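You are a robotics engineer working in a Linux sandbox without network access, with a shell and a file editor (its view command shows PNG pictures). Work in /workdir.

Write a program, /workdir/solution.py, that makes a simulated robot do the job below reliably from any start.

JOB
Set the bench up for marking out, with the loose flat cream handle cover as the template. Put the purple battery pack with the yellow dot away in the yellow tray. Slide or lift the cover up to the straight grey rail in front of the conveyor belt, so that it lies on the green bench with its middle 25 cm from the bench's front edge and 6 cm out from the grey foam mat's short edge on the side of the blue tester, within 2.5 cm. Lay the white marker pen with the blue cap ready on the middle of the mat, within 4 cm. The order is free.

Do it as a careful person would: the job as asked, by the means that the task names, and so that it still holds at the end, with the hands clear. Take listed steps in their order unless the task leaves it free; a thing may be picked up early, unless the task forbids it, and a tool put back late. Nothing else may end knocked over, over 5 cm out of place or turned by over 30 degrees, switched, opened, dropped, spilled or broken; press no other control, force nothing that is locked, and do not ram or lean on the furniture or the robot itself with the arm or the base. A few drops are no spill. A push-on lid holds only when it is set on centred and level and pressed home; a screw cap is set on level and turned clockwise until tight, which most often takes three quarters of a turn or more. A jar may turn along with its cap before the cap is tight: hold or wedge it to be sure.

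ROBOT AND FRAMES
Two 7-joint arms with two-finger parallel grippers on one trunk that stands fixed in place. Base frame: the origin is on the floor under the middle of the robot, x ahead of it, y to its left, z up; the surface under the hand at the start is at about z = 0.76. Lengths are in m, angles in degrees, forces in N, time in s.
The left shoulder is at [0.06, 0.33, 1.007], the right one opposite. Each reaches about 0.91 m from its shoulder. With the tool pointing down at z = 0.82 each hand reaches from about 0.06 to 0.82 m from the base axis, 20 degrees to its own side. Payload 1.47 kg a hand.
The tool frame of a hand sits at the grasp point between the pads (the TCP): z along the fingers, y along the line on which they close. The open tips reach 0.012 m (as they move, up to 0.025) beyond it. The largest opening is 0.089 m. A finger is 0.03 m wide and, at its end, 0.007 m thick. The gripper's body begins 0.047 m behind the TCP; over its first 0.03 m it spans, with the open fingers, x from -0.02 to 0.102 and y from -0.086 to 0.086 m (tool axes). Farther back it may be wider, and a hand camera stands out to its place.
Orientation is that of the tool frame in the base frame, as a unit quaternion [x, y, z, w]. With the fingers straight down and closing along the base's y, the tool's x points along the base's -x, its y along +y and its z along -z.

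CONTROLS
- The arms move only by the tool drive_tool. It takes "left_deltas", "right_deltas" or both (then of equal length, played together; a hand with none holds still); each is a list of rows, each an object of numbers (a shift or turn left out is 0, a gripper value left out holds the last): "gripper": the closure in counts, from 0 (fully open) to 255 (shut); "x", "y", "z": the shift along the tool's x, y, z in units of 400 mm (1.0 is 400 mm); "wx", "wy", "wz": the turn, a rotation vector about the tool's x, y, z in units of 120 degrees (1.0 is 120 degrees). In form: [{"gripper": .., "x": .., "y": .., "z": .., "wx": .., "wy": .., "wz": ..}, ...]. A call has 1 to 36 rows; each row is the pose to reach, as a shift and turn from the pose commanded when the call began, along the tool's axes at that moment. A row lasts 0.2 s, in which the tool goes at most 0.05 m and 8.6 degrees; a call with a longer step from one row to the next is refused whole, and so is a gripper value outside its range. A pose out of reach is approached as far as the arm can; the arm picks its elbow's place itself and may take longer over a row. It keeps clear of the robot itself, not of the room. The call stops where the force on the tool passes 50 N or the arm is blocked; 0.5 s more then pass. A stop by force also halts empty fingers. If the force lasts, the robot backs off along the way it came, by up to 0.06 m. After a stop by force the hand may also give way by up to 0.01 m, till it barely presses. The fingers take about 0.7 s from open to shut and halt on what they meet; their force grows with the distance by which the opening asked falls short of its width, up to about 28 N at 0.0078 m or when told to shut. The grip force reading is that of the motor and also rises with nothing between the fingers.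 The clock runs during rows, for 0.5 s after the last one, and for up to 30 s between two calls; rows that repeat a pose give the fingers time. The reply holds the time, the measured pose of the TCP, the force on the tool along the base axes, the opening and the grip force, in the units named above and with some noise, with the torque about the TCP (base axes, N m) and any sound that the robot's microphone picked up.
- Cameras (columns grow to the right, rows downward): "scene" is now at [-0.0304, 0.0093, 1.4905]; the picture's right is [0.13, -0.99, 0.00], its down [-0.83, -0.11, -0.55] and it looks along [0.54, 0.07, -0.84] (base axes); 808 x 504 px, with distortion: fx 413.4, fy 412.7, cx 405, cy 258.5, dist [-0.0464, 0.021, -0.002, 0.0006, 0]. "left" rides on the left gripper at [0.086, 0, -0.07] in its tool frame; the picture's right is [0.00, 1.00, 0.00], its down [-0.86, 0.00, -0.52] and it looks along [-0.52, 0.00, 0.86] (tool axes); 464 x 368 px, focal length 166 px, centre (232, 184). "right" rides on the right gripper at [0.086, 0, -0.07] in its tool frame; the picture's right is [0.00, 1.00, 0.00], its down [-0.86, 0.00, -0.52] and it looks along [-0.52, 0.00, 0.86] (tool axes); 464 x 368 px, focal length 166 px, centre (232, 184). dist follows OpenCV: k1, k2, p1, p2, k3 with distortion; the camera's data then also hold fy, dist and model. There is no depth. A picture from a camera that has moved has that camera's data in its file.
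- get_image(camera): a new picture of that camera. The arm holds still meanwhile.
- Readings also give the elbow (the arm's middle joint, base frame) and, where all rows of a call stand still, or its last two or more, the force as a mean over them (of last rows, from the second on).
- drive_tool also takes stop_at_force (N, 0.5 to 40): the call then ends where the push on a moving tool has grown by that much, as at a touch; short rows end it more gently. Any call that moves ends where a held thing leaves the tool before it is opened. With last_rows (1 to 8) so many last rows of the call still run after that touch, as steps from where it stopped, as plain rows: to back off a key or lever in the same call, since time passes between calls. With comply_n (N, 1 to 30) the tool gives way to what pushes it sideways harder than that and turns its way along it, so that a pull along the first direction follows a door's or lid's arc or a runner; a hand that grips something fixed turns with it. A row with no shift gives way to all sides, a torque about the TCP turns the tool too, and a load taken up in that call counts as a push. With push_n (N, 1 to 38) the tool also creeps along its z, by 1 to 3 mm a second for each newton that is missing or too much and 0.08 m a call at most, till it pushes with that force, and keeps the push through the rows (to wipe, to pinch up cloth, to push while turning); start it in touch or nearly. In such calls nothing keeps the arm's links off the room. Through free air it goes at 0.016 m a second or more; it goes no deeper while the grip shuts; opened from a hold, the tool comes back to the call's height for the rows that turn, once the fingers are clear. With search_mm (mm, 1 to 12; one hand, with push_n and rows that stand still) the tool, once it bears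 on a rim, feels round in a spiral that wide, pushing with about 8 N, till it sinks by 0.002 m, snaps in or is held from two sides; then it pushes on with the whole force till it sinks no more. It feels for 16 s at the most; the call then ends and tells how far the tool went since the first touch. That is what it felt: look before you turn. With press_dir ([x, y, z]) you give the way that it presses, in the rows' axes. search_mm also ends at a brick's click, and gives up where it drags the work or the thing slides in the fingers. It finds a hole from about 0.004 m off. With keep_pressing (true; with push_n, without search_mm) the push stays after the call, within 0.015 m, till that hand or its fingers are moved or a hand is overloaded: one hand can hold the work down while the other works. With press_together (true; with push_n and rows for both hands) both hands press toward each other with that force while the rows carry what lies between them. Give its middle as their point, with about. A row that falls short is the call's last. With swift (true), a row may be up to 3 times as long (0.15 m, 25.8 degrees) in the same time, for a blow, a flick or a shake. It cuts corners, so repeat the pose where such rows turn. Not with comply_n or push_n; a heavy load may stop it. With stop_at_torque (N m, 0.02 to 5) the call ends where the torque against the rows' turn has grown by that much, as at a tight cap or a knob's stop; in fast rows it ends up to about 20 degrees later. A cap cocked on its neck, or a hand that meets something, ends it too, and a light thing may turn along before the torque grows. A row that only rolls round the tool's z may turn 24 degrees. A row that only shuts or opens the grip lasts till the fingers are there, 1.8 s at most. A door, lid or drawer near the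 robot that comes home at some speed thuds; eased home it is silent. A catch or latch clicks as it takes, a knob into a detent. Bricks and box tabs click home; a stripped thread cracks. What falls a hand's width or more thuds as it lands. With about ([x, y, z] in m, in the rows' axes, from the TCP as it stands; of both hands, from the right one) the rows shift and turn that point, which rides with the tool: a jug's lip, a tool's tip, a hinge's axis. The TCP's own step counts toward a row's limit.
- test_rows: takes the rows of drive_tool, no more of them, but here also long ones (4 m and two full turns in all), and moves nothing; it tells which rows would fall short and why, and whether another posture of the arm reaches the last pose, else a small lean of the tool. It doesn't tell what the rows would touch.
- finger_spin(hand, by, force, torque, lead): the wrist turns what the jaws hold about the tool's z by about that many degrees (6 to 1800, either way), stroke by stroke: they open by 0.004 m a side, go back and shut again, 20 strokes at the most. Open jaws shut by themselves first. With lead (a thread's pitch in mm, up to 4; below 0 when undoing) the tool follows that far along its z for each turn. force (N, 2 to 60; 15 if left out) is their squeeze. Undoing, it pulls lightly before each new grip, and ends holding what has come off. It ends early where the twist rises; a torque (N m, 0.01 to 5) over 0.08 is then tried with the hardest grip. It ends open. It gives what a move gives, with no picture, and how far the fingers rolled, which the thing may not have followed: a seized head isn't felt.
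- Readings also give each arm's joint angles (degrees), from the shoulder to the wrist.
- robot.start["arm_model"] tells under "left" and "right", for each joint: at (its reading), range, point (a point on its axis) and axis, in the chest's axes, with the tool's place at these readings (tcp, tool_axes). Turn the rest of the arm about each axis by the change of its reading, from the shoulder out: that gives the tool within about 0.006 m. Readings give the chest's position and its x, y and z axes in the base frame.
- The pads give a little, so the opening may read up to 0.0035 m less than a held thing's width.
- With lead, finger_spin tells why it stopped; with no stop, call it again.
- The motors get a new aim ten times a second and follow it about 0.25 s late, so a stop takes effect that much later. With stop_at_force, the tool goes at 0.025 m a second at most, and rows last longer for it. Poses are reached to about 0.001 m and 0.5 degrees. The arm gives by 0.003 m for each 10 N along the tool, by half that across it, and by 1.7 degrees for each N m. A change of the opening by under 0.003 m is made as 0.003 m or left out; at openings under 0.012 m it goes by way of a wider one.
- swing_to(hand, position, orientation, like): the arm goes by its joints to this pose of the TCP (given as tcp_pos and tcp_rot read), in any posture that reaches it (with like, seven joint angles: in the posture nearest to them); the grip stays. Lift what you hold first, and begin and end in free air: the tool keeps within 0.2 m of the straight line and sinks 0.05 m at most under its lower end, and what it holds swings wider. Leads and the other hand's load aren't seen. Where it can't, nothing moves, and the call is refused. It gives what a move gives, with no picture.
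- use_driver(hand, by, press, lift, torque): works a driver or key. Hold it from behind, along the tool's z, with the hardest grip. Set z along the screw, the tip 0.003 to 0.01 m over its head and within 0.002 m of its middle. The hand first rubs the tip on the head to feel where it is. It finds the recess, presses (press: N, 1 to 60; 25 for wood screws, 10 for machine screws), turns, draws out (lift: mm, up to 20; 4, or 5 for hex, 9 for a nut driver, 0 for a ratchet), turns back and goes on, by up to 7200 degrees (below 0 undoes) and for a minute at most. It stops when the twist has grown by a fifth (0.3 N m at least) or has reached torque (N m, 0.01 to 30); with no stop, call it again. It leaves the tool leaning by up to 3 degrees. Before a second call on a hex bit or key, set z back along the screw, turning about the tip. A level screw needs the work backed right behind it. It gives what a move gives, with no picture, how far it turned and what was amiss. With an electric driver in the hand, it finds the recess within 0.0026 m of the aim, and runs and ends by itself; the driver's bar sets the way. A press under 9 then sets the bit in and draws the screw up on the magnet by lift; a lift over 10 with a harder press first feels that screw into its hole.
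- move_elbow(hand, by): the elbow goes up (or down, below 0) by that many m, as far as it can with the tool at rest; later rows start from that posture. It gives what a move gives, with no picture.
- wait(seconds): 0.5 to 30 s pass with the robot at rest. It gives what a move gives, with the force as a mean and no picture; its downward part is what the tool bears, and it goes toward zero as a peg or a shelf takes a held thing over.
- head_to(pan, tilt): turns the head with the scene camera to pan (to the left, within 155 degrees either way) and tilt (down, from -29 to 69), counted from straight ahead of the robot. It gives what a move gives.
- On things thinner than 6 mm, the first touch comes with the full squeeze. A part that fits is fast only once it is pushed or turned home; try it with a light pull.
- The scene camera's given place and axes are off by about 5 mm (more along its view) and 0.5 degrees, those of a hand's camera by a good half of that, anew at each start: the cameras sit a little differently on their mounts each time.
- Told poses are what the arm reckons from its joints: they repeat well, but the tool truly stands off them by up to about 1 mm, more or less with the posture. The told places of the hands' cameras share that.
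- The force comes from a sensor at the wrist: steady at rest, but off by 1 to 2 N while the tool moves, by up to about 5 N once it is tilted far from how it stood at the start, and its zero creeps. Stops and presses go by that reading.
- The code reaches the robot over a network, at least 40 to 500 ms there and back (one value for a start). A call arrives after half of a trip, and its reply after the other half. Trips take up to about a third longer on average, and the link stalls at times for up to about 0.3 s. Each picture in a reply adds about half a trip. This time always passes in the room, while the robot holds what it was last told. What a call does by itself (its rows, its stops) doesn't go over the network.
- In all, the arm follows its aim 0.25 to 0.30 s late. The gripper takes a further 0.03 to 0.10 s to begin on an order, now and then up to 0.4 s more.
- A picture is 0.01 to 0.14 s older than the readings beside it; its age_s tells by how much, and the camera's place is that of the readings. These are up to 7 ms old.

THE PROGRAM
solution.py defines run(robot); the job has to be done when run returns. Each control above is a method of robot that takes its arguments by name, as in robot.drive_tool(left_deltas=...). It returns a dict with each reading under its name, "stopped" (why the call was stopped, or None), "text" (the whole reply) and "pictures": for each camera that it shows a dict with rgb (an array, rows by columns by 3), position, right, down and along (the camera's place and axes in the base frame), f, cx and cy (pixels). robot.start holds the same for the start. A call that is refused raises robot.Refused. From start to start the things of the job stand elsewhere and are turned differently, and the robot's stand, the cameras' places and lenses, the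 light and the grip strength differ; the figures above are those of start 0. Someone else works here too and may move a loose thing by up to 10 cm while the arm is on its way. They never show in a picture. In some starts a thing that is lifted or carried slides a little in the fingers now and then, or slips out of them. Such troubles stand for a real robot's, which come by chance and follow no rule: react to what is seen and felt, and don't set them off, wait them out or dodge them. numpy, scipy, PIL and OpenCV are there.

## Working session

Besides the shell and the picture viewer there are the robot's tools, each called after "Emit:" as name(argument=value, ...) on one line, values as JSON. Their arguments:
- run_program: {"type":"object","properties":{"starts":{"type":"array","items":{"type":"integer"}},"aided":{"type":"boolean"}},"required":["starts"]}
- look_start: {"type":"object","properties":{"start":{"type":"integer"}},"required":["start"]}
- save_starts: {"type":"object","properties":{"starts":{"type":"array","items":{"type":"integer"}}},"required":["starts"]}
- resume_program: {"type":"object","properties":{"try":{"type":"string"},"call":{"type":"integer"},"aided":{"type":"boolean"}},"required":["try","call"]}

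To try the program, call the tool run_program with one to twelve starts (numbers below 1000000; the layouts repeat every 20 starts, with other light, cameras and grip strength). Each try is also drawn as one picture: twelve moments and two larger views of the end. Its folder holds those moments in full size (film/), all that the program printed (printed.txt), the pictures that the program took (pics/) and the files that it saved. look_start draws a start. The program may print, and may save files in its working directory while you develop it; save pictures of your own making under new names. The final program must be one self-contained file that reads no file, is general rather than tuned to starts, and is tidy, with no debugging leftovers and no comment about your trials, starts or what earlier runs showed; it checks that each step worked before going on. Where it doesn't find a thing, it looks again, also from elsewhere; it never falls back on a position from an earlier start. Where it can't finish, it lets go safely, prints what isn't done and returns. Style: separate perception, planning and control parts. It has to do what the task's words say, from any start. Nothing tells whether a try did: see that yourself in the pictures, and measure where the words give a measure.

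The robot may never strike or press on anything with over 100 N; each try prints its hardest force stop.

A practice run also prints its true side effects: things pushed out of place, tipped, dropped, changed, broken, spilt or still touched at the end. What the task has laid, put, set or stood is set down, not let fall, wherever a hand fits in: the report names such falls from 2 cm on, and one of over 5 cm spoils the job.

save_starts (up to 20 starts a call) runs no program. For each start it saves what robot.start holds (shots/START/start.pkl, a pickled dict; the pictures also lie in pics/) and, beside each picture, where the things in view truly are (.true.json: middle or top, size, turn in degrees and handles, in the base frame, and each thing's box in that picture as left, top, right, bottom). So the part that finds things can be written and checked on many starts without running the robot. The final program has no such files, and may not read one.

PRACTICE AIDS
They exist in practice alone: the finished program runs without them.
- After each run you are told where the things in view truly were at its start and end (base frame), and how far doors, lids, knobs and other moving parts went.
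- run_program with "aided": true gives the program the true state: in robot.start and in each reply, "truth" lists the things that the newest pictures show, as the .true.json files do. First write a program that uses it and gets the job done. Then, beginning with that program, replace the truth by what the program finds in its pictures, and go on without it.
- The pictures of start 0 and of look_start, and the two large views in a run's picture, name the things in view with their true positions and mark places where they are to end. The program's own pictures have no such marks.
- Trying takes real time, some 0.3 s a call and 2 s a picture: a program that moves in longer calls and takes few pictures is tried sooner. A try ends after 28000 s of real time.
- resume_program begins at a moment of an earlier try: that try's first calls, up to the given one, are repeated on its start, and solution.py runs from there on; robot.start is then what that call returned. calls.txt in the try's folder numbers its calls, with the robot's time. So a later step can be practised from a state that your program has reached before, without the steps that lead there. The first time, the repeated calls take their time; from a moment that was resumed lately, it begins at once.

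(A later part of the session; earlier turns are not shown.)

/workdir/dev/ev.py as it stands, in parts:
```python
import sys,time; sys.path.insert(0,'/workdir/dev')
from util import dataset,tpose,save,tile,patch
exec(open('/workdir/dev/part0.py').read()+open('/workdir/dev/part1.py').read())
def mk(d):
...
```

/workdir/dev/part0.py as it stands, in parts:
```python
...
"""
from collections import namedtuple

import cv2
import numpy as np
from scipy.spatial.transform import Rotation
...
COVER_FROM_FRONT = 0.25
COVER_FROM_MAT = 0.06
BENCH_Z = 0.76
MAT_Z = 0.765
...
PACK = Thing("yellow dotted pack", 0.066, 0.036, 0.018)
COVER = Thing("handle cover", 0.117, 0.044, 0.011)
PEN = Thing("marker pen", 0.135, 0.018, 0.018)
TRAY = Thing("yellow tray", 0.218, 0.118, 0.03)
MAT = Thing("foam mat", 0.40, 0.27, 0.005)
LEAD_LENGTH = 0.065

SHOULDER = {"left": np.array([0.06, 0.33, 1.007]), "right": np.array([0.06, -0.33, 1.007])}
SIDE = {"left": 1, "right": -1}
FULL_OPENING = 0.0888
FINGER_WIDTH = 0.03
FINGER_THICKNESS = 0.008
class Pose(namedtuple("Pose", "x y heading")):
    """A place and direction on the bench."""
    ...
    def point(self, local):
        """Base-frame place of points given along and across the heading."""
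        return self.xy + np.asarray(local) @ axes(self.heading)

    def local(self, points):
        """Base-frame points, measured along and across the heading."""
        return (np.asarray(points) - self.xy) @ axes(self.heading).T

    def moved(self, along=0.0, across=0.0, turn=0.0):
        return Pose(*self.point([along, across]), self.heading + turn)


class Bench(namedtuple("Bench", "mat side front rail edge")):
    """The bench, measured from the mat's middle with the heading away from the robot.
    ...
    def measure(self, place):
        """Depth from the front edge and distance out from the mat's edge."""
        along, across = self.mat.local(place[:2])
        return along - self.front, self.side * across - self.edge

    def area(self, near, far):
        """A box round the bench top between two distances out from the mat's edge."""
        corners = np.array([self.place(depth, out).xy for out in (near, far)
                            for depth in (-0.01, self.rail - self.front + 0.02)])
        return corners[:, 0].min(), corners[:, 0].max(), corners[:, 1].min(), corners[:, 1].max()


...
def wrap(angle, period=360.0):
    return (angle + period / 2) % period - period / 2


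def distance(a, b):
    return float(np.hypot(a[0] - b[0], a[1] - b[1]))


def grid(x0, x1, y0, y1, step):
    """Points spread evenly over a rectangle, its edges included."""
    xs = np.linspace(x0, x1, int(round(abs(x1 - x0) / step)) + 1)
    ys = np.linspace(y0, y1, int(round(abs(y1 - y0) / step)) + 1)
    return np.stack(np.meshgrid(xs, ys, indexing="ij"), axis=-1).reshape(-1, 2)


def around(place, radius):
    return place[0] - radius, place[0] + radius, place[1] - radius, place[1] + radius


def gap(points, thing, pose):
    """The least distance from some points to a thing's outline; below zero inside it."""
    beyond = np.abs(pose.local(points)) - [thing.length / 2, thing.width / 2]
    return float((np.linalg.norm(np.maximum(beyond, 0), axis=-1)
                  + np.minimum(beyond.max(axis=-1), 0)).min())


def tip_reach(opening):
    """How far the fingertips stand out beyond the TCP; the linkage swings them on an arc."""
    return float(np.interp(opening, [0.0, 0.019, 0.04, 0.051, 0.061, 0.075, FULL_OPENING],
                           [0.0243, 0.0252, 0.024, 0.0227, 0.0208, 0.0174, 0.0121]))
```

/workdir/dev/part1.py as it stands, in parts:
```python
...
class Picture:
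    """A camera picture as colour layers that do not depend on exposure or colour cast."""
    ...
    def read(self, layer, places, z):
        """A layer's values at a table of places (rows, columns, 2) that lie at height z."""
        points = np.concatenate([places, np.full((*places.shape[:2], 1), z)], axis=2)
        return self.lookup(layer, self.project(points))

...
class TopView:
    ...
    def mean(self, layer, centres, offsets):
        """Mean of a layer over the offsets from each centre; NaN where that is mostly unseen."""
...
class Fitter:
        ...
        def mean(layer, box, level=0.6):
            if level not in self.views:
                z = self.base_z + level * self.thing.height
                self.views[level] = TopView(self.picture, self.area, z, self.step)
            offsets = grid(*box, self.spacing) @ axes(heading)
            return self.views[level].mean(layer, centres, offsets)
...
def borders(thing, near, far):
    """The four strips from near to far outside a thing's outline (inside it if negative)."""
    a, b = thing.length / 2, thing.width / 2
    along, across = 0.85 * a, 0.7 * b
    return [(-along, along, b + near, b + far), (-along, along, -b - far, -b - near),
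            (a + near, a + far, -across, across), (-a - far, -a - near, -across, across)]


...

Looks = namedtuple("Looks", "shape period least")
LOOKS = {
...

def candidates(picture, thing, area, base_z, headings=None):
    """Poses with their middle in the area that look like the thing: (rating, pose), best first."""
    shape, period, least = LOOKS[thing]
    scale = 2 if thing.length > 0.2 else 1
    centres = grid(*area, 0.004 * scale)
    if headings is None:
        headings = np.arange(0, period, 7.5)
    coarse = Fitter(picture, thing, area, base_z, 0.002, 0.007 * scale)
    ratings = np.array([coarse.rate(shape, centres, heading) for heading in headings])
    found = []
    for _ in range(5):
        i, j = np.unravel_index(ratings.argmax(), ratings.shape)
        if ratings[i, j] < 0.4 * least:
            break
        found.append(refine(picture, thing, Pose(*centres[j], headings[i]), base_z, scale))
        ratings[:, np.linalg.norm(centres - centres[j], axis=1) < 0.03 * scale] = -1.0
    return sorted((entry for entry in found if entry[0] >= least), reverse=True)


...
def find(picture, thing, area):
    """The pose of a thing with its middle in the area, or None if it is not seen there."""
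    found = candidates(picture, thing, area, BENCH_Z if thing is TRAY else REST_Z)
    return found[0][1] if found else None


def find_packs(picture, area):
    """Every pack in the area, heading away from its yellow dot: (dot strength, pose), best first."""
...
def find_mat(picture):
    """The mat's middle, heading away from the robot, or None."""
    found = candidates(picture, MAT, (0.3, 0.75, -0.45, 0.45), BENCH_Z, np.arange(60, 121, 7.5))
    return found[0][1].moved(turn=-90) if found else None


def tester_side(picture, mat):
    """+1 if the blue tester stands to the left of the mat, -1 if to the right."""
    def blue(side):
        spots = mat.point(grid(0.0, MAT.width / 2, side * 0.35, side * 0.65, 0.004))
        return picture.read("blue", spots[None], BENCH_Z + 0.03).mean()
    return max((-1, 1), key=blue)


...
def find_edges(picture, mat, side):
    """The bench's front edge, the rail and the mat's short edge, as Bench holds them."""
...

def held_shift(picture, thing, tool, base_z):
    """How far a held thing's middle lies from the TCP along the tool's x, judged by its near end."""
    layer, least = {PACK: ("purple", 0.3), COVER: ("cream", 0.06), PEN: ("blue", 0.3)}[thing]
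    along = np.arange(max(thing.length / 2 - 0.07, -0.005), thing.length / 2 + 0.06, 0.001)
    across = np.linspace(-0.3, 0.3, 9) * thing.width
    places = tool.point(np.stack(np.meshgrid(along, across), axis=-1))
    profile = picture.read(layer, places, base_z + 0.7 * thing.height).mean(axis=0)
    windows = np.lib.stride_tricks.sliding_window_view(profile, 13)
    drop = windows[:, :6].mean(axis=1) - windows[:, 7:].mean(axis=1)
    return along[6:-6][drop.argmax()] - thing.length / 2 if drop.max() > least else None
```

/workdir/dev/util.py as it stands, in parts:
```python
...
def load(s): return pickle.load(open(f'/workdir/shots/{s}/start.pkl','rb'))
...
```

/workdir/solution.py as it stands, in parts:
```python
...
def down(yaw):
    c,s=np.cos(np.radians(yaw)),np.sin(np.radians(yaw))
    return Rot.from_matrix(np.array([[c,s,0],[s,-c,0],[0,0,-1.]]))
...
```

```bash
cd /workdir/dev; python3 - <<'E'
s=open('part1.py').read()
s=s.replace('''    return sorted((entry for entry in found if entry[0] >= least), reverse=True)
''','''    return sorted(((rating, pose) for rating, pose in found
                   if rating >= least and share_seen(picture, thing, pose, base_z) >= whole),
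                  reverse=True)


def share_seen(picture, thing, pose, base_z):
    """How much of a thing and its close surroundings the picture shows, from 0 to 1."""
    spots = pose.point(footprint(thing, 0.008))
    return float(picture.read("seen", spots[None], base_z + thing.height / 2).mean())
''')
s=s.replace("shape, period, least = LOOKS[thing]","shape, period, least, whole = LOOKS[thing]")
i=s.index('Looks = namedtuple'); j=s.index('def candidates')
s=s[:i]+'''Looks = namedtuple("Looks", "shape period least whole")
LOOKS = {
    PACK: Looks(pack_shape, 180, 0.25, 0.9),
    COVER: Looks(cover_shape, 180, 0.35, 0.9),
    PEN: Looks(pen_shape, 360, 0.25, 0.9),
    TRAY: Looks(tray_shape, 180, 0.25, 0.85),
    MAT: Looks(mat_shape, 180, 0.45, 0.85),
}


'''+s[j:]
s=s.replace('''def held_shift(''','''def tray_lies_at(picture, tray):
    """Whether the visible part of the tray's wall stands where it is expected."""
    spots = tray.point(np.vstack([grid(*box, 0.004) for box in borders(TRAY, -0.014, -0.01)]))
    seen, yellow = (picture.read(layer, spots[None], BENCH_Z + TRAY.height)[0]
                    for layer in ("seen", "yellow"))
    return (yellow[seen > 0.99] > 0.5).sum() >= 0.65 * (seen > 0.99).sum()


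def held_shift(''')
open('part1.py','w').write(s)
s=open('part0.py').read()
s=s.replace('''def around(''','''def footprint(thing, margin=0.0):
    """Points all over a thing and a margin round it, along and across its heading."""
    a, b = thing.length / 2 + margin, thing.width / 2 + margin
    return grid(-a, a, -b, b, 0.006)


def around(''')
s=s.replace('''    def area(self, near, far):
        """A box round the bench top between two distances out from the mat's edge."""
        corners = np.array([self.place(depth, out).xy for out in (near, far)
                            for depth in (-0.01, self.rail - self.front + 0.02)])
''','''    def area(self, near, far):
        """A box round the bench top between two distances out from the mat's edge."""
        corners = np.array([self.place(depth, out).xy for out in (near, far)
                            for depth in (-0.015, self.rail - self.front)])
''')
open('part0.py','w').write(s)
E
cat > part2.py <<'E'


# ----------------------------------------------------------------------------------------
# Planning: where things go, and which hand takes them there in which grasp
# ----------------------------------------------------------------------------------------

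MAX_REACH = 0.705
HIGH_REACH = 0.66
MAX_WRIST = 155.0
CAMERA_REACH = 0.11
WRIST_RADIUS = 0.045

Move = namedtuple("Move", "hand shift flip margin target")


def azimuth(hand, place):
    return float(np.degrees(np.arctan2(place[1] - SHOULDER[hand][1], place[0] - SHOULDER[hand][0])))


def tool_pose(move, pose):
    """The tool's place and yaw for a thing at this pose, with the wrist nearest to mid-range."""
    tool = pose.moved(along=move.shift, turn=move.flip)
    middle = azimuth(move.hand, tool)
    return tool._replace(heading=middle + wrap(tool.heading - middle))


def gate(bench, hand, tool):
    """The nearest pose, well inside the bench, where the hand can rise and turn beside the carton."""
    depth, out = bench.measure(tool)
    place = bench.place(max(depth, 0.06), max(out, -MAT.length / 2 - 0.02)).xy
    arm = place - SHOULDER[hand][:2]
    return Pose(*(SHOULDER[hand][:2] + arm * min(1.0, HIGH_REACH / np.hypot(*arm))), tool.heading)


def effort(bench, hand, tool):
    """How hard a tool pose is for the arm; infinite out of reach or under the carton's flap."""
    reach = distance(tool, SHOULDER[hand])
    wrist = max(abs(tool.heading - azimuth(hand, place)) for place in (tool, gate(bench, hand, tool)))
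    to_flap = MAT.length + min(bench.measure(tool)[1] - WRIST_RADIUS,
                               bench.measure(tool.moved(CAMERA_REACH))[1] - 0.03)
    if reach > MAX_REACH or wrist > MAX_WRIST or to_flap < 0:
        return np.inf
    return (reach / MAX_REACH) ** 8 + (wrist / MAX_WRIST) ** 4 + np.exp(-to_flap / 0.02)


def fingers(thing, margin):
    """Points under both fingertips when they stand a margin off a thing's sides."""
    inner = thing.width / 2 + margin
    return np.vstack([grid(-FINGER_WIDTH / 2, FINGER_WIDTH / 2, s * inner,
                           s * (inner + FINGER_THICKNESS), 0.005) for s in (-1, 1)])


def landing(thing):
    """Points that must be free to set a thing down: under it, the fingers and a pack's lead."""
    lead = grid(0.0, thing.length / 2 + (LEAD_LENGTH if thing is PACK else 0.0), 0.0, 0.0, 0.006)
    return np.vstack([footprint(thing), fingers(thing, 0.005), lead])


def room(points, obstacles):
    """The free distance from some points to the nearest of the (thing, pose) obstacles."""
    return min((gap(points, thing, pose) for thing, pose in obstacles), default=1.0)


def cover_goal(bench):
    """Lengthwise along the rail and just short of it."""
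    depth = min(COVER_FROM_FRONT, bench.rail - bench.front - COVER.width / 2 - 0.004)
    return bench.place(depth, COVER_FROM_MAT, 90)


def pack_goal(tray, stored):
    """The spot in the tray, lead pointing inward, that is farthest from the packs stored there."""
    spots = [tray.moved(turn=turn).moved(-0.048, across)
             for across in (0.0, -0.011, 0.011) for turn in (0, 180)]
    others = [(PACK, pose) for pose in stored]
    return max(spots, key=lambda spot: min(room(spot.point(landing(PACK)), others), 0.02))


def in_tray(pack, tray):
    inside = np.abs(tray.local(pack.point(footprint(PACK, -0.004))))
    return bool((inside < [TRAY.length / 2 - 0.005, TRAY.width / 2 - 0.005]).all())


def plan_move(bench, thing, start, targets, obstacles):
    """The easiest way for one hand to take a thing to one of the targets, or None."""
    best, least = None, np.inf
    shifts = [s for s in (0.0, -0.012, 0.012, -0.025, 0.025) if abs(s) < thing.length / 2 - 0.02]
    for shift, margin in product(shifts, (0.009, 0.005)):
        free = room(start.moved(shift).point(fingers(thing, margin)), obstacles)
        if free < 0.001:
            continue
        awkward = 60 * abs(shift) + 250 * (0.009 - margin) + 300 * max(0.008 - free, 0.0)
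        for hand, flip in product(SIDE, (0, 180)):
            move = Move(hand, shift, flip, margin, start)
            grasp = tool_pose(move, start)
            so_far = awkward + effort(bench, hand, grasp)
            for target in targets if so_far < least else ():
                release = tool_pose(move, target)
                cost = (so_far + effort(bench, hand, release)
                        + abs(release.heading - grasp.heading) / 360)
                if cost < least:
                    best, least = move._replace(target=target), cost
    return best


def plan(bench, thing, start, goals, obstacles):
    """The next move: straight to a goal, or else to a free spot on the mat for a new grasp."""
    move = plan_move(bench, thing, start, goals, obstacles)
    if move is not None:
        return move
    spots = [bench.place(depth, out, turn) for depth, out in grid(0.08, 0.2, -0.25, -0.07, 0.03)
             for turn in range(0, 360, 45)]
    spots = [spot for spot in spots if room(spot.point(landing(thing)), obstacles) > 0.015]
    spots = [spot for spot in spots if easily_moved(bench, spot, goals)]
    return plan_move(bench, thing, start, spots, obstacles)


def easily_moved(bench, start, goals):
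    """Whether one hand can go from start to a goal with reach and wrist travel to spare."""
    for hand, flip in product(SIDE, (0, 180)):
        move = Move(hand, 0.0, flip, 0.0, start)
        if (effort(bench, hand, tool_pose(move, start)) < 0.7
                and any(np.isfinite(effort(bench, hand, tool_pose(move, goal))) for goal in goals)):
            return True
    return False
E
cat > part3.py <<'E'


# ----------------------------------------------------------------------------------------
# Control: the arms and the cameras
# ----------------------------------------------------------------------------------------

HOVER_Z = 0.845
LOOK_Z = 1.0
PARK_Z = 1.12
TOUCH_FORCE = 3.0
SHUT = -1.0


class Setback(Exception):
    """A step did not go as it should."""


def pointing_down(yaw):
    c, s = np.cos(np.radians(yaw)), np.sin(np.radians(yaw))
    return Rotation.from_matrix([[c, s, 0], [s, -c, 0], [0, 0, -1]])


class Rig:
    """The robot with its newest readings."""

    def __init__(self, robot):
        self.robot = robot
        self.readings = robot.start

    def act(self, control, **arguments):
        """Runs a control and tells why it was stopped, if it was."""
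        try:
            self.readings = getattr(self.robot, control)(**arguments)
        except self.robot.Refused as refusal:
            raise Setback(f"{control} was refused: {refusal}") from refusal
        return self.readings.get("stopped")

    def shoot(self, camera):
        return self.robot.get_image(camera=camera)["pictures"][camera]


class Arm:
    """One arm, always with its fingers pointing straight down."""

    def __init__(self, rig, hand):
        self.rig, self.hand = rig, hand
        self.parked = False

    def reading(self, name):
        return self.rig.readings[f"{self.hand}_{name}"]

    @property
    def position(self):
        return np.array(self.reading("tcp_pos"), float)

    @property
    def rotation(self):
        return Rotation.from_quat(self.reading("tcp_rot"))

    @property
    def opening(self):
        return float(self.reading("width"))

    @property
    def tips_z(self):
        return self.position[2] - tip_reach(self.opening)

    @property
    def tool(self):
        """Place and yaw; the yaw is counted through the turns that the wrist has made."""
        x, y, _ = self.rotation.apply([1, 0, 0])
        rough = azimuth(self.hand, self.position) + SIDE[self.hand] * self.reading("joint angles")[6]
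        return Pose(*self.position[:2], rough + wrap(np.degrees(np.arctan2(y, x)) - rough))

    def picture(self):
        return Picture(self.rig.shoot(self.hand), (self.position, self.rotation, self.opening))

    def drive(self, rows, opening, **guard):
        if opening is not None:
            counts = int(np.clip(round(255 * (1 - opening / FULL_OPENING)), 0, 255))
            rows = [dict(row, gripper=counts) for row in rows]
        return self.rig.act("drive_tool", **{f"{self.hand}_deltas": rows}, **guard)

    def rows_to(self, tool, z, step):
        """Rows along the straight line to a pose."""
        back, yaw = self.rotation.inv(), self.tool.heading
        way = np.array([tool.x, tool.y, z]) - self.position
        count = int(max(1, np.ceil(np.linalg.norm(way) / step), np.ceil(abs(tool.heading - yaw) / 8)))
        rows = []
        for share in np.arange(1, count + 1) / count:
            shift = back.apply(way * share) / 0.4
            turn = (back * pointing_down(yaw + (tool.heading - yaw) * share)).as_rotvec(degrees=True)
            rows.append(dict(zip(("x", "y", "z", "wx", "wy", "wz"), map(float, (*shift, *turn / 120)))))
        return rows

    def move(self, tool, z, opening=None, step=0.045):
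        """Goes straight to a pose and checks that it got there."""
        for _ in range(4):
            miss = np.linalg.norm(self.position - [tool.x, tool.y, z])
            if miss < 0.002 and abs(tool.heading - self.tool.heading) < 1 and opening is None:
                return
            stopped = self.drive(self.rows_to(tool, z, step)[:36], opening)
            if stopped:
                raise Setback(f"the {self.hand} arm was stopped: {stopped}")
            opening = None
        if np.linalg.norm(self.position - [tool.x, tool.y, z]) > 0.006:
            raise Setback(f"the {self.hand} hand fell short of its aim")

    def grip(self, opening):
        self.drive([{}], opening)

    def feel_down(self, tool, lowest):
        """Lowers the hand gently till it touches; gives the height of the fingertips then."""
        rows = self.rows_to(tool, lowest + tip_reach(self.opening), 0.0025)
        self.drive(rows[:36], None, stop_at_force=TOUCH_FORCE)
        return self.tips_z

    def unfold(self):
        """From wherever the arm starts to its parking place, with the wrist in mid-range."""
        self.move(self.tool, max(self.position[2], PARK_Z - 0.02), FULL_OPENING)
        place = self.parking
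        stopped = self.rig.act(
            "swing_to", hand=self.hand, position=[place.x, place.y, PARK_Z],
            orientation=pointing_down(place.heading).as_quat().tolist(),
            like=[-SIDE[self.hand] * azimuth(self.hand, place), 0, 0, 105, 0, 75, 0])
        if stopped:
            raise Setback(f"the {self.hand} arm was stopped: {stopped}")
        self.parked = True

    @property
    def parking(self):
        return Pose(0.42, 0.5 * SIDE[self.hand], 0.0)

    def rise(self, bench):
        if self.position[2] < LOOK_Z - 0.01:
            way_up = gate(bench, self.hand, self.tool)
            self.move(way_up, max(self.position[2], HOVER_Z))
            self.move(way_up, LOOK_Z)

    def park(self, bench):
        if not self.parked:
            self.rise(bench)
            self.move(self.parking, PARK_Z)
            self.parked = True

    def look_from(self, bench, tool):
        """A picture from high over the bench."""
        self.parked = False
        self.rise(bench)
        self.move(tool, LOOK_Z)
        return self.picture()

    def glide(self, bench, tool, z, step):
        """Moves level at a low height; longer ways and larger turns go by the gates."""
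        if distance(tool, self.tool) > 0.06 or abs(tool.heading - self.tool.heading) > 20:
            self.move(gate(bench, self.hand, self.tool), z, step=step)
            self.move(gate(bench, self.hand, tool), z, step=step)
        self.move(tool, z, step=step)

    def hover(self, bench, tool):
        """Brings the open hand just over the things on the bench."""
        self.parked = False
        if self.position[2] > HOVER_Z + 0.02:
            way_down = gate(bench, self.hand, tool)
            self.move(way_down, LOOK_Z)
            self.move(way_down, HOVER_Z)
        self.glide(bench, tool, HOVER_Z, 0.04)

    def withdraw(self):
        """Straight up from the bench, and only then wide open."""
        self.move(self.tool, max(self.position[2], HOVER_Z), step=0.015)
        self.grip(FULL_OPENING)


class Carrier:
    """Takes one thing with one arm from where it lies to another place."""

    def __init__(self, arm, bench, thing):
        self.arm, self.bench, self.thing = arm, bench, thing
        self.origin = None

    @property
    def holding(self):
        return self.origin is not None and self.arm.opening > 0.4 * min(self.thing[2:])

    @property
    def carry_z(self):
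        """Just high enough to clear the things on the mat, or the tray's rim with a hanging lead."""
        return MAT_Z + (0.046 if self.thing is PACK else 0.032) + tip_reach(self.thing.width)

    def pick(self, tool, margin):
        arm, opening = self.arm, self.thing.width + 2 * margin
        arm.move(tool, HOVER_Z, opening)
        arm.move(tool, BENCH_Z + 0.035 + tip_reach(opening), step=0.012)
        surface = arm.feel_down(tool, BENCH_Z - 0.005)
        if surface > MAT_Z + 0.005:
            raise Setback("a finger landed on something")
        arm.move(tool, surface + 0.0015 + tip_reach(self.thing.width))
        arm.grip(SHUT)
        shift = None
        if abs(arm.opening - self.thing.width) < 0.005:
            shift = held_shift(arm.picture(), self.thing, arm.tool, surface)
        if shift is None or abs(shift) > self.thing.length / 2 - 0.015:
            arm.grip(max(opening, arm.opening + 0.006))
            raise Setback("the fingers did not close on it squarely")
        self.origin = tool
        arm.move(tool, self.carry_z, step=0.01)
        self.check_hold()

    def carry(self, tool):
        self.arm.glide(self.bench, tool, self.carry_z, 0.025)
        self.check_hold()

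    def check_hold(self):
        if not self.holding:
            raise Setback("it left the fingers")

    def place(self, tool):
        if self.arm.feel_down(tool, BENCH_Z - 0.005) > MAT_Z + 0.014:
            raise Setback("it came to rest on something else")
        self.release()

    def release(self):
        self.origin = None
        self.arm.grip(self.arm.opening + 0.01)
        self.arm.withdraw()

    def recover(self):
        """Sets a thing that is still held back where it came from, and clears the hand."""
        if self.holding:
            with suppress(Setback):
                self.arm.move(self.arm.tool, self.carry_z, step=0.01)
                self.carry(self.origin)
        if self.holding:
            self.arm.feel_down(self.arm.tool, BENCH_Z - 0.005)
            self.release()
        else:
            self.arm.withdraw()
E
cat > part4.py <<'E'


# ----------------------------------------------------------------------------------------
# The job: look, plan, move and check, thing by thing
# ----------------------------------------------------------------------------------------

HEAD_VIEWS = ((4, 52), (14, 48), (-8, 56))
ROUNDS = 3
ATTEMPTS = 8
AIM = {COVER: 0.012, PEN: 0.018}
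ALLOWED = {COVER: 0.025, PEN: 0.04}


class Job:
    def __init__(self, robot):
        self.rig = Rig(robot)
        self.arms = {hand: Arm(self.rig, hand) for hand in SIDE}
        self.bench = None
        self.scene_correction = np.zeros(2)
        self.places = {}
        self.stored = []
        self.dot_seen = False

    def do(self):
        for arm in self.arms.values():
            arm.unfold()
        self.measure_bench()
        self.measure_tray()
        self.take_stock()
        for _ in range(ROUNDS):
            for thing in (PACK, COVER, PEN):
                self.bring(thing)
            self.take_stock()
            if not self.undone(AIM):
                return

    def undone(self, tolerances):
        return [thing for thing in (PACK, COVER, PEN) if not self.in_place(thing, tolerances)]

    def in_place(self, thing, tolerances):
        pose = self.places.get(thing)
        if pose is None:
            return False
        if thing is PACK:
            return self.places.get(TRAY) is not None and in_tray(pose, self.places[TRAY])
        goal = self.goals(thing)[0]
        return (distance(pose, goal) <= tolerances[thing]
                and abs(wrap(pose.heading - goal.heading, 180)) <= 8)

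    def goals(self, thing):
        if thing is PACK:
            return [pack_goal(self.places[TRAY], self.stored)]
        if thing is COVER:
            return [cover_goal(self.bench).moved(turn=turn) for turn in (0, 180)]
        return [self.bench.mat._replace(heading=self.places[PEN].heading + turn)
                for turn in (0, -45, 45, -90, 90)]

    def use(self, hand):
        """The arm that is to work next, with the other one out of its way."""
        for arm in self.arms.values():
            if arm.hand != hand:
                arm.park(self.bench)
        return self.arms[hand]

    def overview(self):
        self.park()
        return Picture(self.rig.shoot("scene"), correction=self.scene_correction)

    def park(self):
        for arm in self.arms.values():
            arm.park(self.bench)

    def look_both_ways(self, place):
        """Two pictures with the hand turned opposite ways, so that the camera's errors cancel."""
        arm = self.use(min(SIDE, key=lambda hand: distance(place, SHOULDER[hand])))
        spot = gate(self.bench, arm.hand, place)
        yaws = sorted((self.bench.mat.heading + turn for turn in (90, -90)),
                      key=lambda yaw: abs(yaw - arm.tool.heading))
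        return [arm.look_from(self.bench, spot._replace(heading=yaw)) for yaw in yaws]

    def views(self):
        """Pictures of the work place from one viewpoint after another."""
        yield self.overview()
        for out in (-0.2, 0.05, 0.25):
            yield from self.look_both_ways(self.bench.place(0.13, out))

    def measure_bench(self):
        """Finds the mat from the head, then measures the edges that count from close by."""
        for pan, tilt in HEAD_VIEWS:
            self.rig.act("head_to", pan=pan, tilt=tilt)
            scene = self.overview()
            mat = find_mat(scene)
            if mat is not None:
                break
        else:
            raise Setback("the foam mat is not to be seen")
        side = tester_side(scene, mat)
        rough = find_edges(scene, mat, side)
        self.bench = Bench(mat, side, -MAT.width / 2, MAT.width / 2 + 0.02, MAT.length / 2)
        close = np.empty((0, 3))
        for depth, out in ((0.15, 0.04), (0.09, 0.0), (0.2, 0.08)):
            pictures = self.look_both_ways(self.bench.place(depth, out))
            close = np.ma.masked_invalid([*close, *(find_edges(p, mat, side) for p in pictures)])
            if close.count(axis=0).all():
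                break
        else:
            raise Setback("the edges of the bench, the rail and the mat are not all to be seen")
        front, rail, edge = np.ma.median(close, axis=0)
        along, across = np.clip(np.nan_to_num([rail - rough[1], edge - rough[2]]), -0.02, 0.02)
        centred = mat.moved(along, side * across)
        self.scene_correction = centred.xy - mat.xy
        self.bench = Bench(centred, side, front - along, rail - along, edge - across)

    def measure_tray(self):
        """Finds the tray and the packs that are stored in it, and measures them from above."""
        self.places.pop(TRAY, None)
        for picture in self.views():
            rough = find(picture, TRAY, self.bench.area(0.0, 0.5))
            if rough is None:
                continue
            pictures = self.look_both_ways(rough)
            poses = [find(close, TRAY, around(rough, 0.04)) for close in pictures]
            if any(poses):
                tray = self.places[TRAY] = mean_pose([pose for pose in poses if pose])
                views = [[pose for dot, pose in find_packs(close, around(tray, 0.1))
                          if dot < DOT_LEAST and in_tray(pose, tray)] for close in pictures]
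                self.stored = max(views, key=len)
                return

    def spot(self, picture, thing, near=None):
        """Where a picture shows a thing, on the work place or near a given pose."""
        area = self.bench.area(0.03 - MAT.length, 0.45 if thing is PACK else 0.2)
        if near is not None:
            area = overlap(area, around(near, 0.15))
        if thing is not PACK:
            return find(picture, thing, area)
        for dot, pose in find_packs(picture, area):
            if all(distance(pose, other) > 0.025 for other in self.stored):
                self.dot_seen |= dot >= DOT_LEAST
                return pose
        return None

    def search(self, thing):
        for picture in self.views():
            self.places[thing] = self.spot(picture, thing)
            if self.places[thing] is not None:
                return

    def take_stock(self):
        """Looks over the whole bench and notes what is not where it was last measured."""
        scene = self.overview()
        tray = find(scene, TRAY, self.bench.area(0.0, 0.5))
        if tray and self.places.get(TRAY) and distance(tray, self.places[TRAY]) > 0.025:
            self.measure_tray()
        for thing in (PACK, COVER, PEN):
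            known, seen = self.places.get(thing), self.spot(scene, thing)
            if known is None or seen is None or distance(known, seen) > 0.018:
                self.places[thing] = seen

    def bring(self, thing):
        """Moves a thing to its goal, starting afresh from a new look after every setback."""
        for _ in range(ATTEMPTS):
            if thing is PACK and self.places.get(TRAY) is None:
                self.measure_tray()
            if self.places.get(thing) is None:
                self.search(thing)
            start = self.places[thing]
            if start is None or thing is PACK and TRAY not in self.places:
                return
            if self.in_place(thing, AIM):
                return
            obstacles = [(other, pose) for other, pose in self.places.items()
                         if pose is not None and other is not thing]
            loose = [(other, pose) for other, pose in obstacles if other is not TRAY]
            goals = [goal for goal in self.goals(thing) if room(goal.point(landing(thing)), loose) > 0]
            move = plan(self.bench, thing, start, goals, obstacles)
            if move is None:
                return
            self.attempt(thing, move)

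    def attempt(self, thing, move):
        """One go at a move: a close look first, and another at what came of it."""
        arm, expected = self.use(move.hand), self.places[thing]
        carrier = Carrier(arm, self.bench, thing)
        try:
            arm.hover(self.bench, tool_pose(move, expected))
            seen = self.places[thing] = self.spot(arm.picture(), thing, expected)
            if seen is None or distance(seen, expected) > 0.025:
                return
            turn = wrap(seen.heading - expected.heading, LOOKS[thing].period if thing is COVER else 360)
            if abs(turn) > 15:
                return
            if thing is PACK and not self.dot_seen:
                raise Setback("no yellow dot is to be seen on it")
            grasp = seen._replace(heading=expected.heading + turn)
            carrier.pick(tool_pose(move, grasp), move.margin)
            release = tool_pose(move, move.target)
            carrier.carry(release)
            tray = self.places.get(TRAY)
            if thing is PACK and in_tray(move.target, tray) and not tray_lies_at(arm.picture(), tray):
                del self.places[TRAY]
                raise Setback("the tray has been moved")
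            carrier.place(release)
        except Setback as setback:
            print(f"{thing.name}: {setback}")
            carrier.recover()
        self.places[thing] = self.spot(arm.picture(), thing, arm.tool)


def run(robot):
    job = Job(robot)
    try:
        job.do()
    except Setback as setback:
        print(f"Stopped early: {setback}")
        with suppress(Setback):
            job.park()
    undone = job.undone(ALLOWED)
    for thing in undone:
        print(f"Not done: the {thing.name} is not in its place.")
    if not undone:
        print("Done: the pack is in the tray, the cover at the rail and the pen on the mat.")
E
python3 - <<'E'
import os
os.chdir('/workdir/dev')
s=open('part0.py').read()
s=s.replace("from collections import namedtuple\n","from collections import namedtuple\nfrom contextlib import suppress\nfrom itertools import product\n")
s=s.replace('''def gap(''','''def overlap(a, b):
    x0, y0 = max(a[0], b[0]), max(a[2], b[2])
    return x0, max(x0, min(a[1], b[1])), y0, max(y0, min(a[3], b[3]))


def mean_pose(poses):
    """The mean of poses of a thing that looks the same when turned half round."""
    turns = [wrap(pose.heading - poses[0].heading, 180) for pose in poses]
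    return Pose(*np.mean([pose.xy for pose in poses], axis=0), poses[0].heading + np.mean(turns))


def gap(''')
s=s.replace("LEAD_LENGTH = 0.065\n","LEAD_LENGTH = 0.065\nDOT_LEAST = 0.25\n")
open('part0.py','w').write(s)
E
cat > trailer.py <<'E'


import pickle as _pk, os as _os
_run = run
def _r(v):
    return None if v is None else tuple(round(float(x), 3) for x in v)
def run(robot):
    n = [0]
    def wrapm(cls, name, fmt):
        f = getattr(cls, name)
        def g(self, *a, **k):
            out = f(self, *a, **k)
            t = fmt(self, a, k, out)
            if t: print('  .', t)
            return out
        setattr(cls, name, g)
    def shot(self, a, k, out):
        n[0] += 1
        _pk.dump(dict(pic=out, state={k: v for k, v in self.readings.items() if k not in ('pictures', 'arm_model')}, cam=a[0]), open(f'q{n[0]:02d}_{a[0]}.pkl', 'wb'))
        return f'pic {n[0]} {a[0]}'
    wrapm(Rig, 'shoot', shot)
    def act(self, a, k, out):
        r = self.readings
        h = 'left' if 'left_deltas' in k or k.get('hand') == 'left' else 'right'
        snd = [l for l in r['text'].splitlines() if 'sound' in l or 'heard' in l]
        return f"{a[0][:5]} {h[0]} t{r['time_s']} {r[h+'_tcp_pos']} w{r[h+'_width']} F{r[h+'_contact_force']} j7 {r[h+'_joint angles'][6]} el {r[h+'_elbow'][2]} {out or ''} {snd or ''}"
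    wrapm(Rig, 'act', act)
    wrapm(Job, 'spot', lambda s, a, k, o: f'SPOT {a[1].name} {_r(o)}')
    wrapm(Job, 'measure_bench', lambda s, a, k, o: f'BENCH {_r(s.bench.mat)} {_r(s.bench[1:])} corr {_r(s.scene_correction)} goal {_r(cover_goal(s.bench))}')
    wrapm(Job, 'measure_tray', lambda s, a, k, o: f'TRAY {_r(s.places.get(TRAY))} {[_r(p) for p in s.stored]}')
    g = globals()
    for name in ('plan', 'held_shift', 'tray_lies_at', 'candidates', 'find_edges'):
        def mkw(f, name):
            def w(*a, **k):
                o = f(*a, **k)
                if name == 'candidates': print('  . CAND', a[1].name, [(round(r, 2), _r(p)) for r, p in o[:3]])
                elif name == 'plan': print('  . PLAN', a[1].name, o and (o[:4], _r(o.target)))
                else: print('  .', name, o)
                return o
            return w
        g[name] = mkw(g[name], name)
    _run(robot)
    print(' ' * 3000)
E
cat > build.sh <<'E'
#!/bin/bash
cd /workdir/dev
cat part0.py part1.py part2.py part3.py part4.py > final.py
if [ "$1" = final ]; then cp final.py ../solution.py; else cat final.py trailer.py > ../solution.py; fi
python3 -m pyflakes final.py 2>/dev/null; python3 -c "import final"; awk 'length>104{print FILENAME": "FNR" long "length}' final.py; wc -l final.py
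E
chmod +x build.sh; ./build.sh
```

```text
1043 final.py
```

Emit:
run_program(starts=[0,3])

```text
start 0: the program ran to its end; ended at 184 s after 99 calls; force stops 0; side effects: none; picture: runs/006_start0/film.png
truly, at the start (base frame, m): yellow dotted pack middle [0.418, 0.097, 0.774], turned -16.0 degrees; returns tray top [0.487, -0.242, 0.762], turned -176.0 degrees; handle cover middle [0.47, 0.325, 0.771], turned -90.0 degrees; rail right of the mat top [0.645, -0.035, 0.76], turned -90.0 degrees; marker pen middle [0.601, 0.13, 0.774], turned 152.0 degrees; foam mat top [0.52, 0.19, 0.765], turned -90.0 degrees; right flap of the carton of battery packs middle [0.522, 0.464, 0.922], turned to 170.1 degrees (shut 0.0, open 170.0); backing paper middle [0.523, -0.058, 0.761], its own corners [[0.507, -0.069, 0.76], [0.523, -0.077, 0.76], [0.537, -0.048, 0.768], [0.522, -0.039, 0.763]], 100% lying open; returns tray middle [0.487, -0.242, 0.775], turned -176.0 degrees; red dotted pack middle [0.442, -0.269, 0.773], turned -93.0 degrees; backing paper middle [0.554, -0.073, 0.761], its own corners [[0.54, -0.068, 0.76], [0.549, -0.087, 0.76], [0.566, -0.077, 0.767], [0.559, -0.059, 0.76]], 100% lying open; backing paper middle [0.554, -0.038, 0.761], its own corners [[0.556, -0.023, 0.76], [0.538, -0.036, 0.76], [0.552, -0.052, 0.767], [0.569, -0.041, 0.76]], 100% lying open; tester power switch middle [0.573, -0.343, 0.807], turned to -0.0 degrees (shut 0.0, open 24.0); battery pack middle [0.495, 0.429, 0.769], turned -117.0 degrees; battery pack middle [0.542, 0.438, 0.793], turned 170.0 degrees; battery pack middle [0.506, 0.554, 0.885], turned -78.0 degrees
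truly, at the end (base frame, m): yellow dotted pack middle [0.533, -0.229, 0.773], turned 94.0 degrees; returns tray top [0.487, -0.242, 0.762], turned -176.0 degrees; handle cover middle [0.65, -0.072, 0.766], turned 179.0 degrees; rail right of the mat top [0.645, -0.035, 0.76], turned -90.0 degrees; marker pen middle [0.517, 0.194, 0.774], turned 150.0 degrees; foam mat top [0.52, 0.19, 0.765], turned -90.0 degrees; near flap of the carton of battery packs middle [0.333, 0.631, 0.963], turned to 92.0 degrees (shut 0.0, open 120.0); right flap of the carton of battery packs middle [0.522, 0.464, 0.922], turned to 170.1 degrees (shut 0.0, open 170.0); battery pack middle [0.506, 0.554, 0.885], turned -78.0 degrees; battery pack middle [0.54, 0.591, 0.886], turned 123.0 degrees; battery pack middle [0.458, 0.593, 0.855], turned 60.0 degrees; battery pack middle [0.401, 0.652, 0.874], turned 31.0 degrees; battery pack middle [0.371, 0.602, 0.851], turned 87.0 degrees; battery pack middle [0.57, 0.558, 0.874], turned -67.0 degrees; battery pack middle [0.436, 0.584, 0.837], turned 38.0 degrees; battery pack middle [0.596, 0.589, 0.894], turned -2.0 degrees
truly, parts that move: right flap of the carton of battery packs turns from 0 (shut) to 170 (open) degrees: 170.1 at the start, 170.1 to 170.1 on the way, 170.1 at the end; tester power switch turns from 0 (shut) to 24 (open) degrees: -0 at the start, -0 to -0 on the way, -0 at the end; near flap of the carton of battery packs turns from 0 (shut) to 120 (open) degrees: 92 at the start, 92 to 92 on the way, 92 at the end; test button slides from 0 (shut) to 4 (open) mm: -0 at the start, -0 to -0 on the way, -0 at the end; charger power switch turns from 0 (shut) to 24 (open) degrees: -0 at the start, -0 to -0 on the way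, -0 at the end; gauge vane turns from 0 (shut) to 360 (open) degrees: 0 at the start, 0 to 0 on the way, 0 at the end

start 3: the program ran to its end; ended at 145 s after 87 calls; force stops 0; side effects: none; picture: runs/006_start3/film.png
truly, at the start (base frame, m): yellow dotted pack middle [0.525, 0.152, 0.774], turned -15.0 degrees; returns tray top [0.459, -0.217, 0.762], turned 173.0 degrees; handle cover middle [0.344, 0.118, 0.771], turned -90.0 degrees; rail right of the mat top [0.545, -0.035, 0.76], turned -90.0 degrees; marker pen middle [0.481, 0.33, 0.774], turned -91.0 degrees; foam mat top [0.42, 0.19, 0.765], turned -90.0 degrees; right flap of the carton of battery packs middle [0.422, 0.464, 0.922], turned to 170.1 degrees (shut 0.0, open 170.0); battery plug middle [0.484, 0.542, 0.903], turned 56.0 degrees; backing paper middle [0.454, -0.072, 0.761], its own corners [[0.44, -0.068, 0.76], [0.449, -0.087, 0.76], [0.466, -0.077, 0.767], [0.459, -0.059, 0.76]], 100% lying open; battery pack middle [0.406, 0.554, 0.885], turned -78.0 degrees; battery pack middle [0.442, 0.438, 0.793], turned 170.0 degrees; backing paper middle [0.423, -0.058, 0.761], its own corners [[0.407, -0.069, 0.76], [0.423, -0.077, 0.76], [0.437, -0.048, 0.768], [0.422, -0.039, 0.763]], 100% lying open; battery pack middle [0.47, 0.558, 0.874], turned -67.0 degrees; backing paper middle [0.454, -0.038, 0.761], its own corners [[0.456, -0.023, 0.76], [0.438, -0.036, 0.76], [0.452, -0.052, 0.767], [0.469, -0.041, 0.76]], 100% lying open; returns tray middle [0.459, -0.217, 0.775], turned 173.0 degrees; red dotted pack middle [0.41, -0.234, 0.773], turned -104.0 degrees
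truly, at the end (base frame, m): yellow dotted pack middle [0.504, -0.212, 0.773], turned 83.0 degrees; returns tray top [0.459, -0.217, 0.762], turned 173.0 degrees; handle cover middle [0.55, -0.068, 0.766], turned 0.0 degrees; rail right of the mat top [0.545, -0.035, 0.76], turned -90.0 degrees; marker pen middle [0.423, 0.195, 0.774], turned -89.0 degrees; foam mat top [0.42, 0.19, 0.765], turned -90.0 degrees; right flap of the carton of battery packs middle [0.422, 0.464, 0.922], turned to 170.1 degrees (shut 0.0, open 170.0); battery pack middle [0.406, 0.554, 0.885], turned -78.0 degrees; battery pack middle [0.44, 0.591, 0.886], turned 123.0 degrees; battery pack middle [0.496, 0.589, 0.894], turned -2.0 degrees; battery pack middle [0.47, 0.558, 0.874], turned -67.0 degrees; far flap of the carton of battery packs middle [0.607, 0.624, 0.962], turned to 81.0 degrees (shut 0.0, open 120.0); near flap of the carton of battery packs middle [0.233, 0.631, 0.963], turned to 92.0 degrees (shut 0.0, open 120.0); battery pack middle [0.54, 0.57, 0.875], turned 53.0 degrees; battery pack middle [0.457, 0.633, 0.868], turned 145.0 degrees; battery pack middle [0.358, 0.593, 0.855], turned 60.0 degrees
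truly, parts that move: right flap of the carton of battery packs turns from 0 (shut) to 170 (open) degrees: 170.1 at the start, 170.1 to 170.1 on the way, 170.1 at the end; tester power switch turns from 0 (shut) to 24 (open) degrees: -0 at the start, -0 to -0 on the way, -0 at the end; far flap of the carton of battery packs turns from 0 (shut) to 120 (open) degrees: 81 at the start, 81 to 81 on the way, 81 at the end; near flap of the carton of battery packs turns from 0 (shut) to 120 (open) degrees: 92 at the start, 92 to 92 on the way, 92 at the end; charger power switch turns from 0 (shut) to 24 (open) degrees: -0 at the start, -0 to -0 on the way, -0 at the end; test button slides from 0 (shut) to 4 (open) mm: -0 at the start, -0 to -0 on the way, -0 at the end; fan button slides from 0 (shut) to 1 (open) mm: -0 at the start, -0 to -0 on the way, -0 at the end
```

```bash
cd /workdir/runs; ls 006_start0 | head -50 | tr '\n' ' '; echo; grep -v '^ *$' 006_start0/printed.txt | grep -v '\. drive\|\. pic' | cut -c1-190
```

```text
calls.txt film film.png pics printed.txt q01_scene.pkl q02_right.pkl q03_right.pkl q04_scene.pkl q05_right.pkl q06_right.pkl q07_scene.pkl q08_left.pkl q09_left.pkl q10_left.pkl q11_right.pkl q12_right.pkl q13_right.pkl q14_right.pkl q15_left.pkl q16_left.pkl q17_left.pkl q18_left.pkl q19_left.pkl q20_left.pkl q21_scene.pkl solution.py 
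  . swing l t4.6 [0.4199, 0.5003, 1.1199] w0.0888 F[0.2, -0.1, -0.2] j7 -20.6 el 1.3032  
  . swing r t9.2 [0.4197, -0.4998, 1.1205] w0.0888 F[-0.4, 0.2, 0.4] j7 -20.7 el 1.3029  
  . head_ r t10.5 [0.42, -0.4995, 1.1204] w0.0888 F[0.2, 0.2, 0.0] j7 -20.7 el 1.3029  
  . CAND foam mat [(0.7, (0.527, 0.202, 90.015)), (0.53, (0.589, 0.202, 91.248))]
  . find_edges [-0.131  0.162  0.203]
  . find_edges [-0.123  0.152  0.214]
  . find_edges [-0.126  0.146  0.208]
  . BENCH (0.514, 0.194, 0.015) (-1.0, -0.112, 0.162, 0.203) corr (-0.013, -0.008) goal (0.65, -0.069, 90.015)
  . CAND yellow tray [(0.59, (0.485, -0.247, 3.763))]
  . CAND yellow tray [(0.51, (0.485, -0.242, 4.337))]
  . CAND yellow tray [(0.57, (0.491, -0.245, 5.007))]
  . CAND yellow dotted pack [(0.75, (0.437, -0.269, -1.616))]
  . CAND yellow dotted pack [(0.81, (0.444, -0.271, -2.797))]
  . TRAY (0.488, -0.243, 4.672) [(0.437, -0.269, 178.384)]
  . CAND yellow tray [(0.59, (0.485, -0.247, 3.779))]
  . CAND yellow dotted pack [(0.73, (0.436, -0.274, -2.516)), (0.51, (0.409, 0.095, 64.597))]
  . SPOT yellow dotted pack (0.409, 0.095, 64.597)
  . CAND handle cover [(0.74, (0.463, 0.322, 0.137)), (0.5, (0.441, 0.32, 6.334)), (0.48, (0.664, 0.349, 141.969))]
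  . SPOT handle cover (0.463, 0.322, 0.137)
  . CAND marker pen [(0.62, (0.597, 0.125, 150.158))]
  . SPOT marker pen (0.597, 0.125, 150.158)
  . PLAN yellow dotted pack (('left', 0.0, 180, 0.009), (0.482, 0.151, 135.015))
  . CAND yellow dotted pack [(0.59, (0.415, 0.096, 74.069)), (0.25, (0.434, 0.117, -6.97))]
  . SPOT yellow dotted pack (0.415, 0.096, 74.069)
  . held_shift -0.0019999999999999983
  . CAND yellow dotted pack [(0.58, (0.478, 0.15, 133.799))]
  . SPOT yellow dotted pack (0.478, 0.15, 133.799)
  . PLAN yellow dotted pack (('right', 0.0, 180, 0.009), (0.535, -0.228, 184.672))
  . CAND yellow dotted pack [(0.64, (0.483, 0.151, 134.336))]
  . SPOT yellow dotted pack (0.483, 0.151, 134.336)
  . held_shift -0.0010000000000000009
  . tray_lies_at True
  . CAND yellow dotted pack [(0.7, (0.534, -0.227, 4.707)), (0.54, (0.445, -0.266, -3.199))]
  . SPOT yellow dotted pack (0.534, -0.227, 184.707)
  . PLAN handle cover (('left', -0.025, 0, 0.009), (0.65, -0.069, 270.015))
  . CAND handle cover [(0.69, (0.466, 0.321, -0.436))]
  . SPOT handle cover (0.466, 0.321, -0.436)
  . held_shift 0.02749999999999999
  . CAND handle cover [(0.98, (0.643, -0.074, 89.077))]
  . SPOT handle cover (0.643, -0.074, 89.077)
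  . PLAN marker pen (('left', 0.0, 180, 0.009), (0.514, 0.194, 150.158))
  . CAND marker pen [(0.36, (0.596, 0.127, 149.928))]
  . SPOT marker pen (0.596, 0.127, 149.928)
  . held_shift 0.0020000000000000018
  . CAND marker pen [(0.31, (0.512, 0.191, 148.536))]
  . SPOT marker pen (0.512, 0.191, 148.536)
  . CAND yellow tray [(0.59, (0.485, -0.247, 3.612))]
  . CAND yellow dotted pack [(0.73, (0.436, -0.274, -2.642)), (0.54, (0.527, -0.233, 2.663))]
  . SPOT yellow dotted pack (0.527, -0.233, 182.663)
  . CAND handle cover [(0.69, (0.64, -0.076, 88.973)), (0.45, (0.664, 0.348, 141.695))]
  . SPOT handle cover (0.64, -0.076, 88.973)
  . CAND marker pen [(0.72, (0.511, 0.189, 148.706))]
  . SPOT marker pen (0.511, 0.189, 148.706)
Done: the pack is in the tray, the cover at the rail and the pen on the mat.
```

View /workdir/runs/006_start0/film.png

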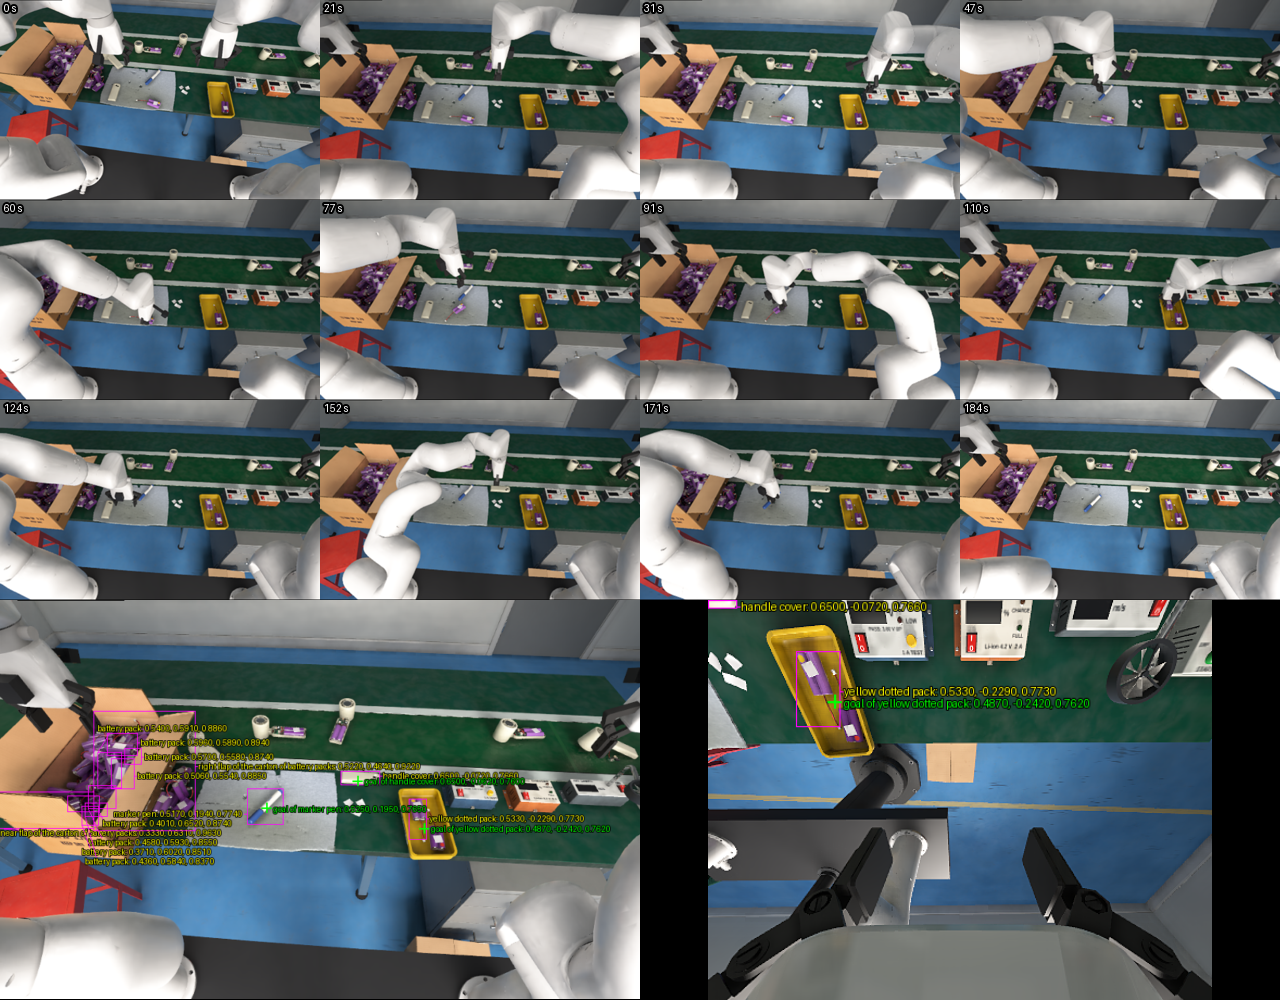

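```bash
cd /workdir/dev; cat > qk.py <<'E'
import sys,glob,pickle,cv2,numpy as np
ims=[]
for a in sys.argv[1:]:
    run,ns=a.split(':')
    for n in ns.split(','):
        f=glob.glob(f'/workdir/runs/{run}/q{int(n):02d}_*.pkl')[0]; d=pickle.load(open(f,'rb'))
        im=np.ascontiguousarray(d['pic']['rgb'][...,::-1])
        if d['cam']=='scene': im=np.ascontiguousarray(im[60:428,150:614])
        cv2.putText(im,run+' '+n,(5,360),0,0.6,(0,0,255),2); ims.append(im)
k=min(len(ims),3)
while len(ims)%k: ims.append(ims[0]*0)
cv2.imwrite('/workdir/dev/o.png',np.vstack([np.hstack(ims[i:i+k]) for i in range(0,len(ims),k)]))
E
python3 qk.py 006_start0:18,20,15,17,14,3; grep 'CAND marker\|CAND handle' ../runs/006_start3/printed.txt
```

```text
  . CAND handle cover [(0.78, (0.343, 0.117, -0.19)), (0.46, (0.57, 0.353, 142.179))]
  . CAND marker pen [(0.65, (0.484, 0.333, 270.789))]
  . CAND handle cover [(0.67, (0.354, 0.053, -8.385))]
  . CAND handle cover [(0.46, (0.377, 0.051, 173.956))]
  . CAND handle cover [(0.98, (0.546, -0.067, 89.818))]
  . CAND marker pen [(0.9, (0.482, 0.332, 269.753))]
  . CAND marker pen [(0.78, (0.424, 0.195, 271.589))]
  . CAND handle cover [(0.74, (0.544, -0.07, 89.973)), (0.46, (0.57, 0.353, 145.098))]
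  . CAND marker pen [(0.53, (0.426, 0.195, 270.723))]
```

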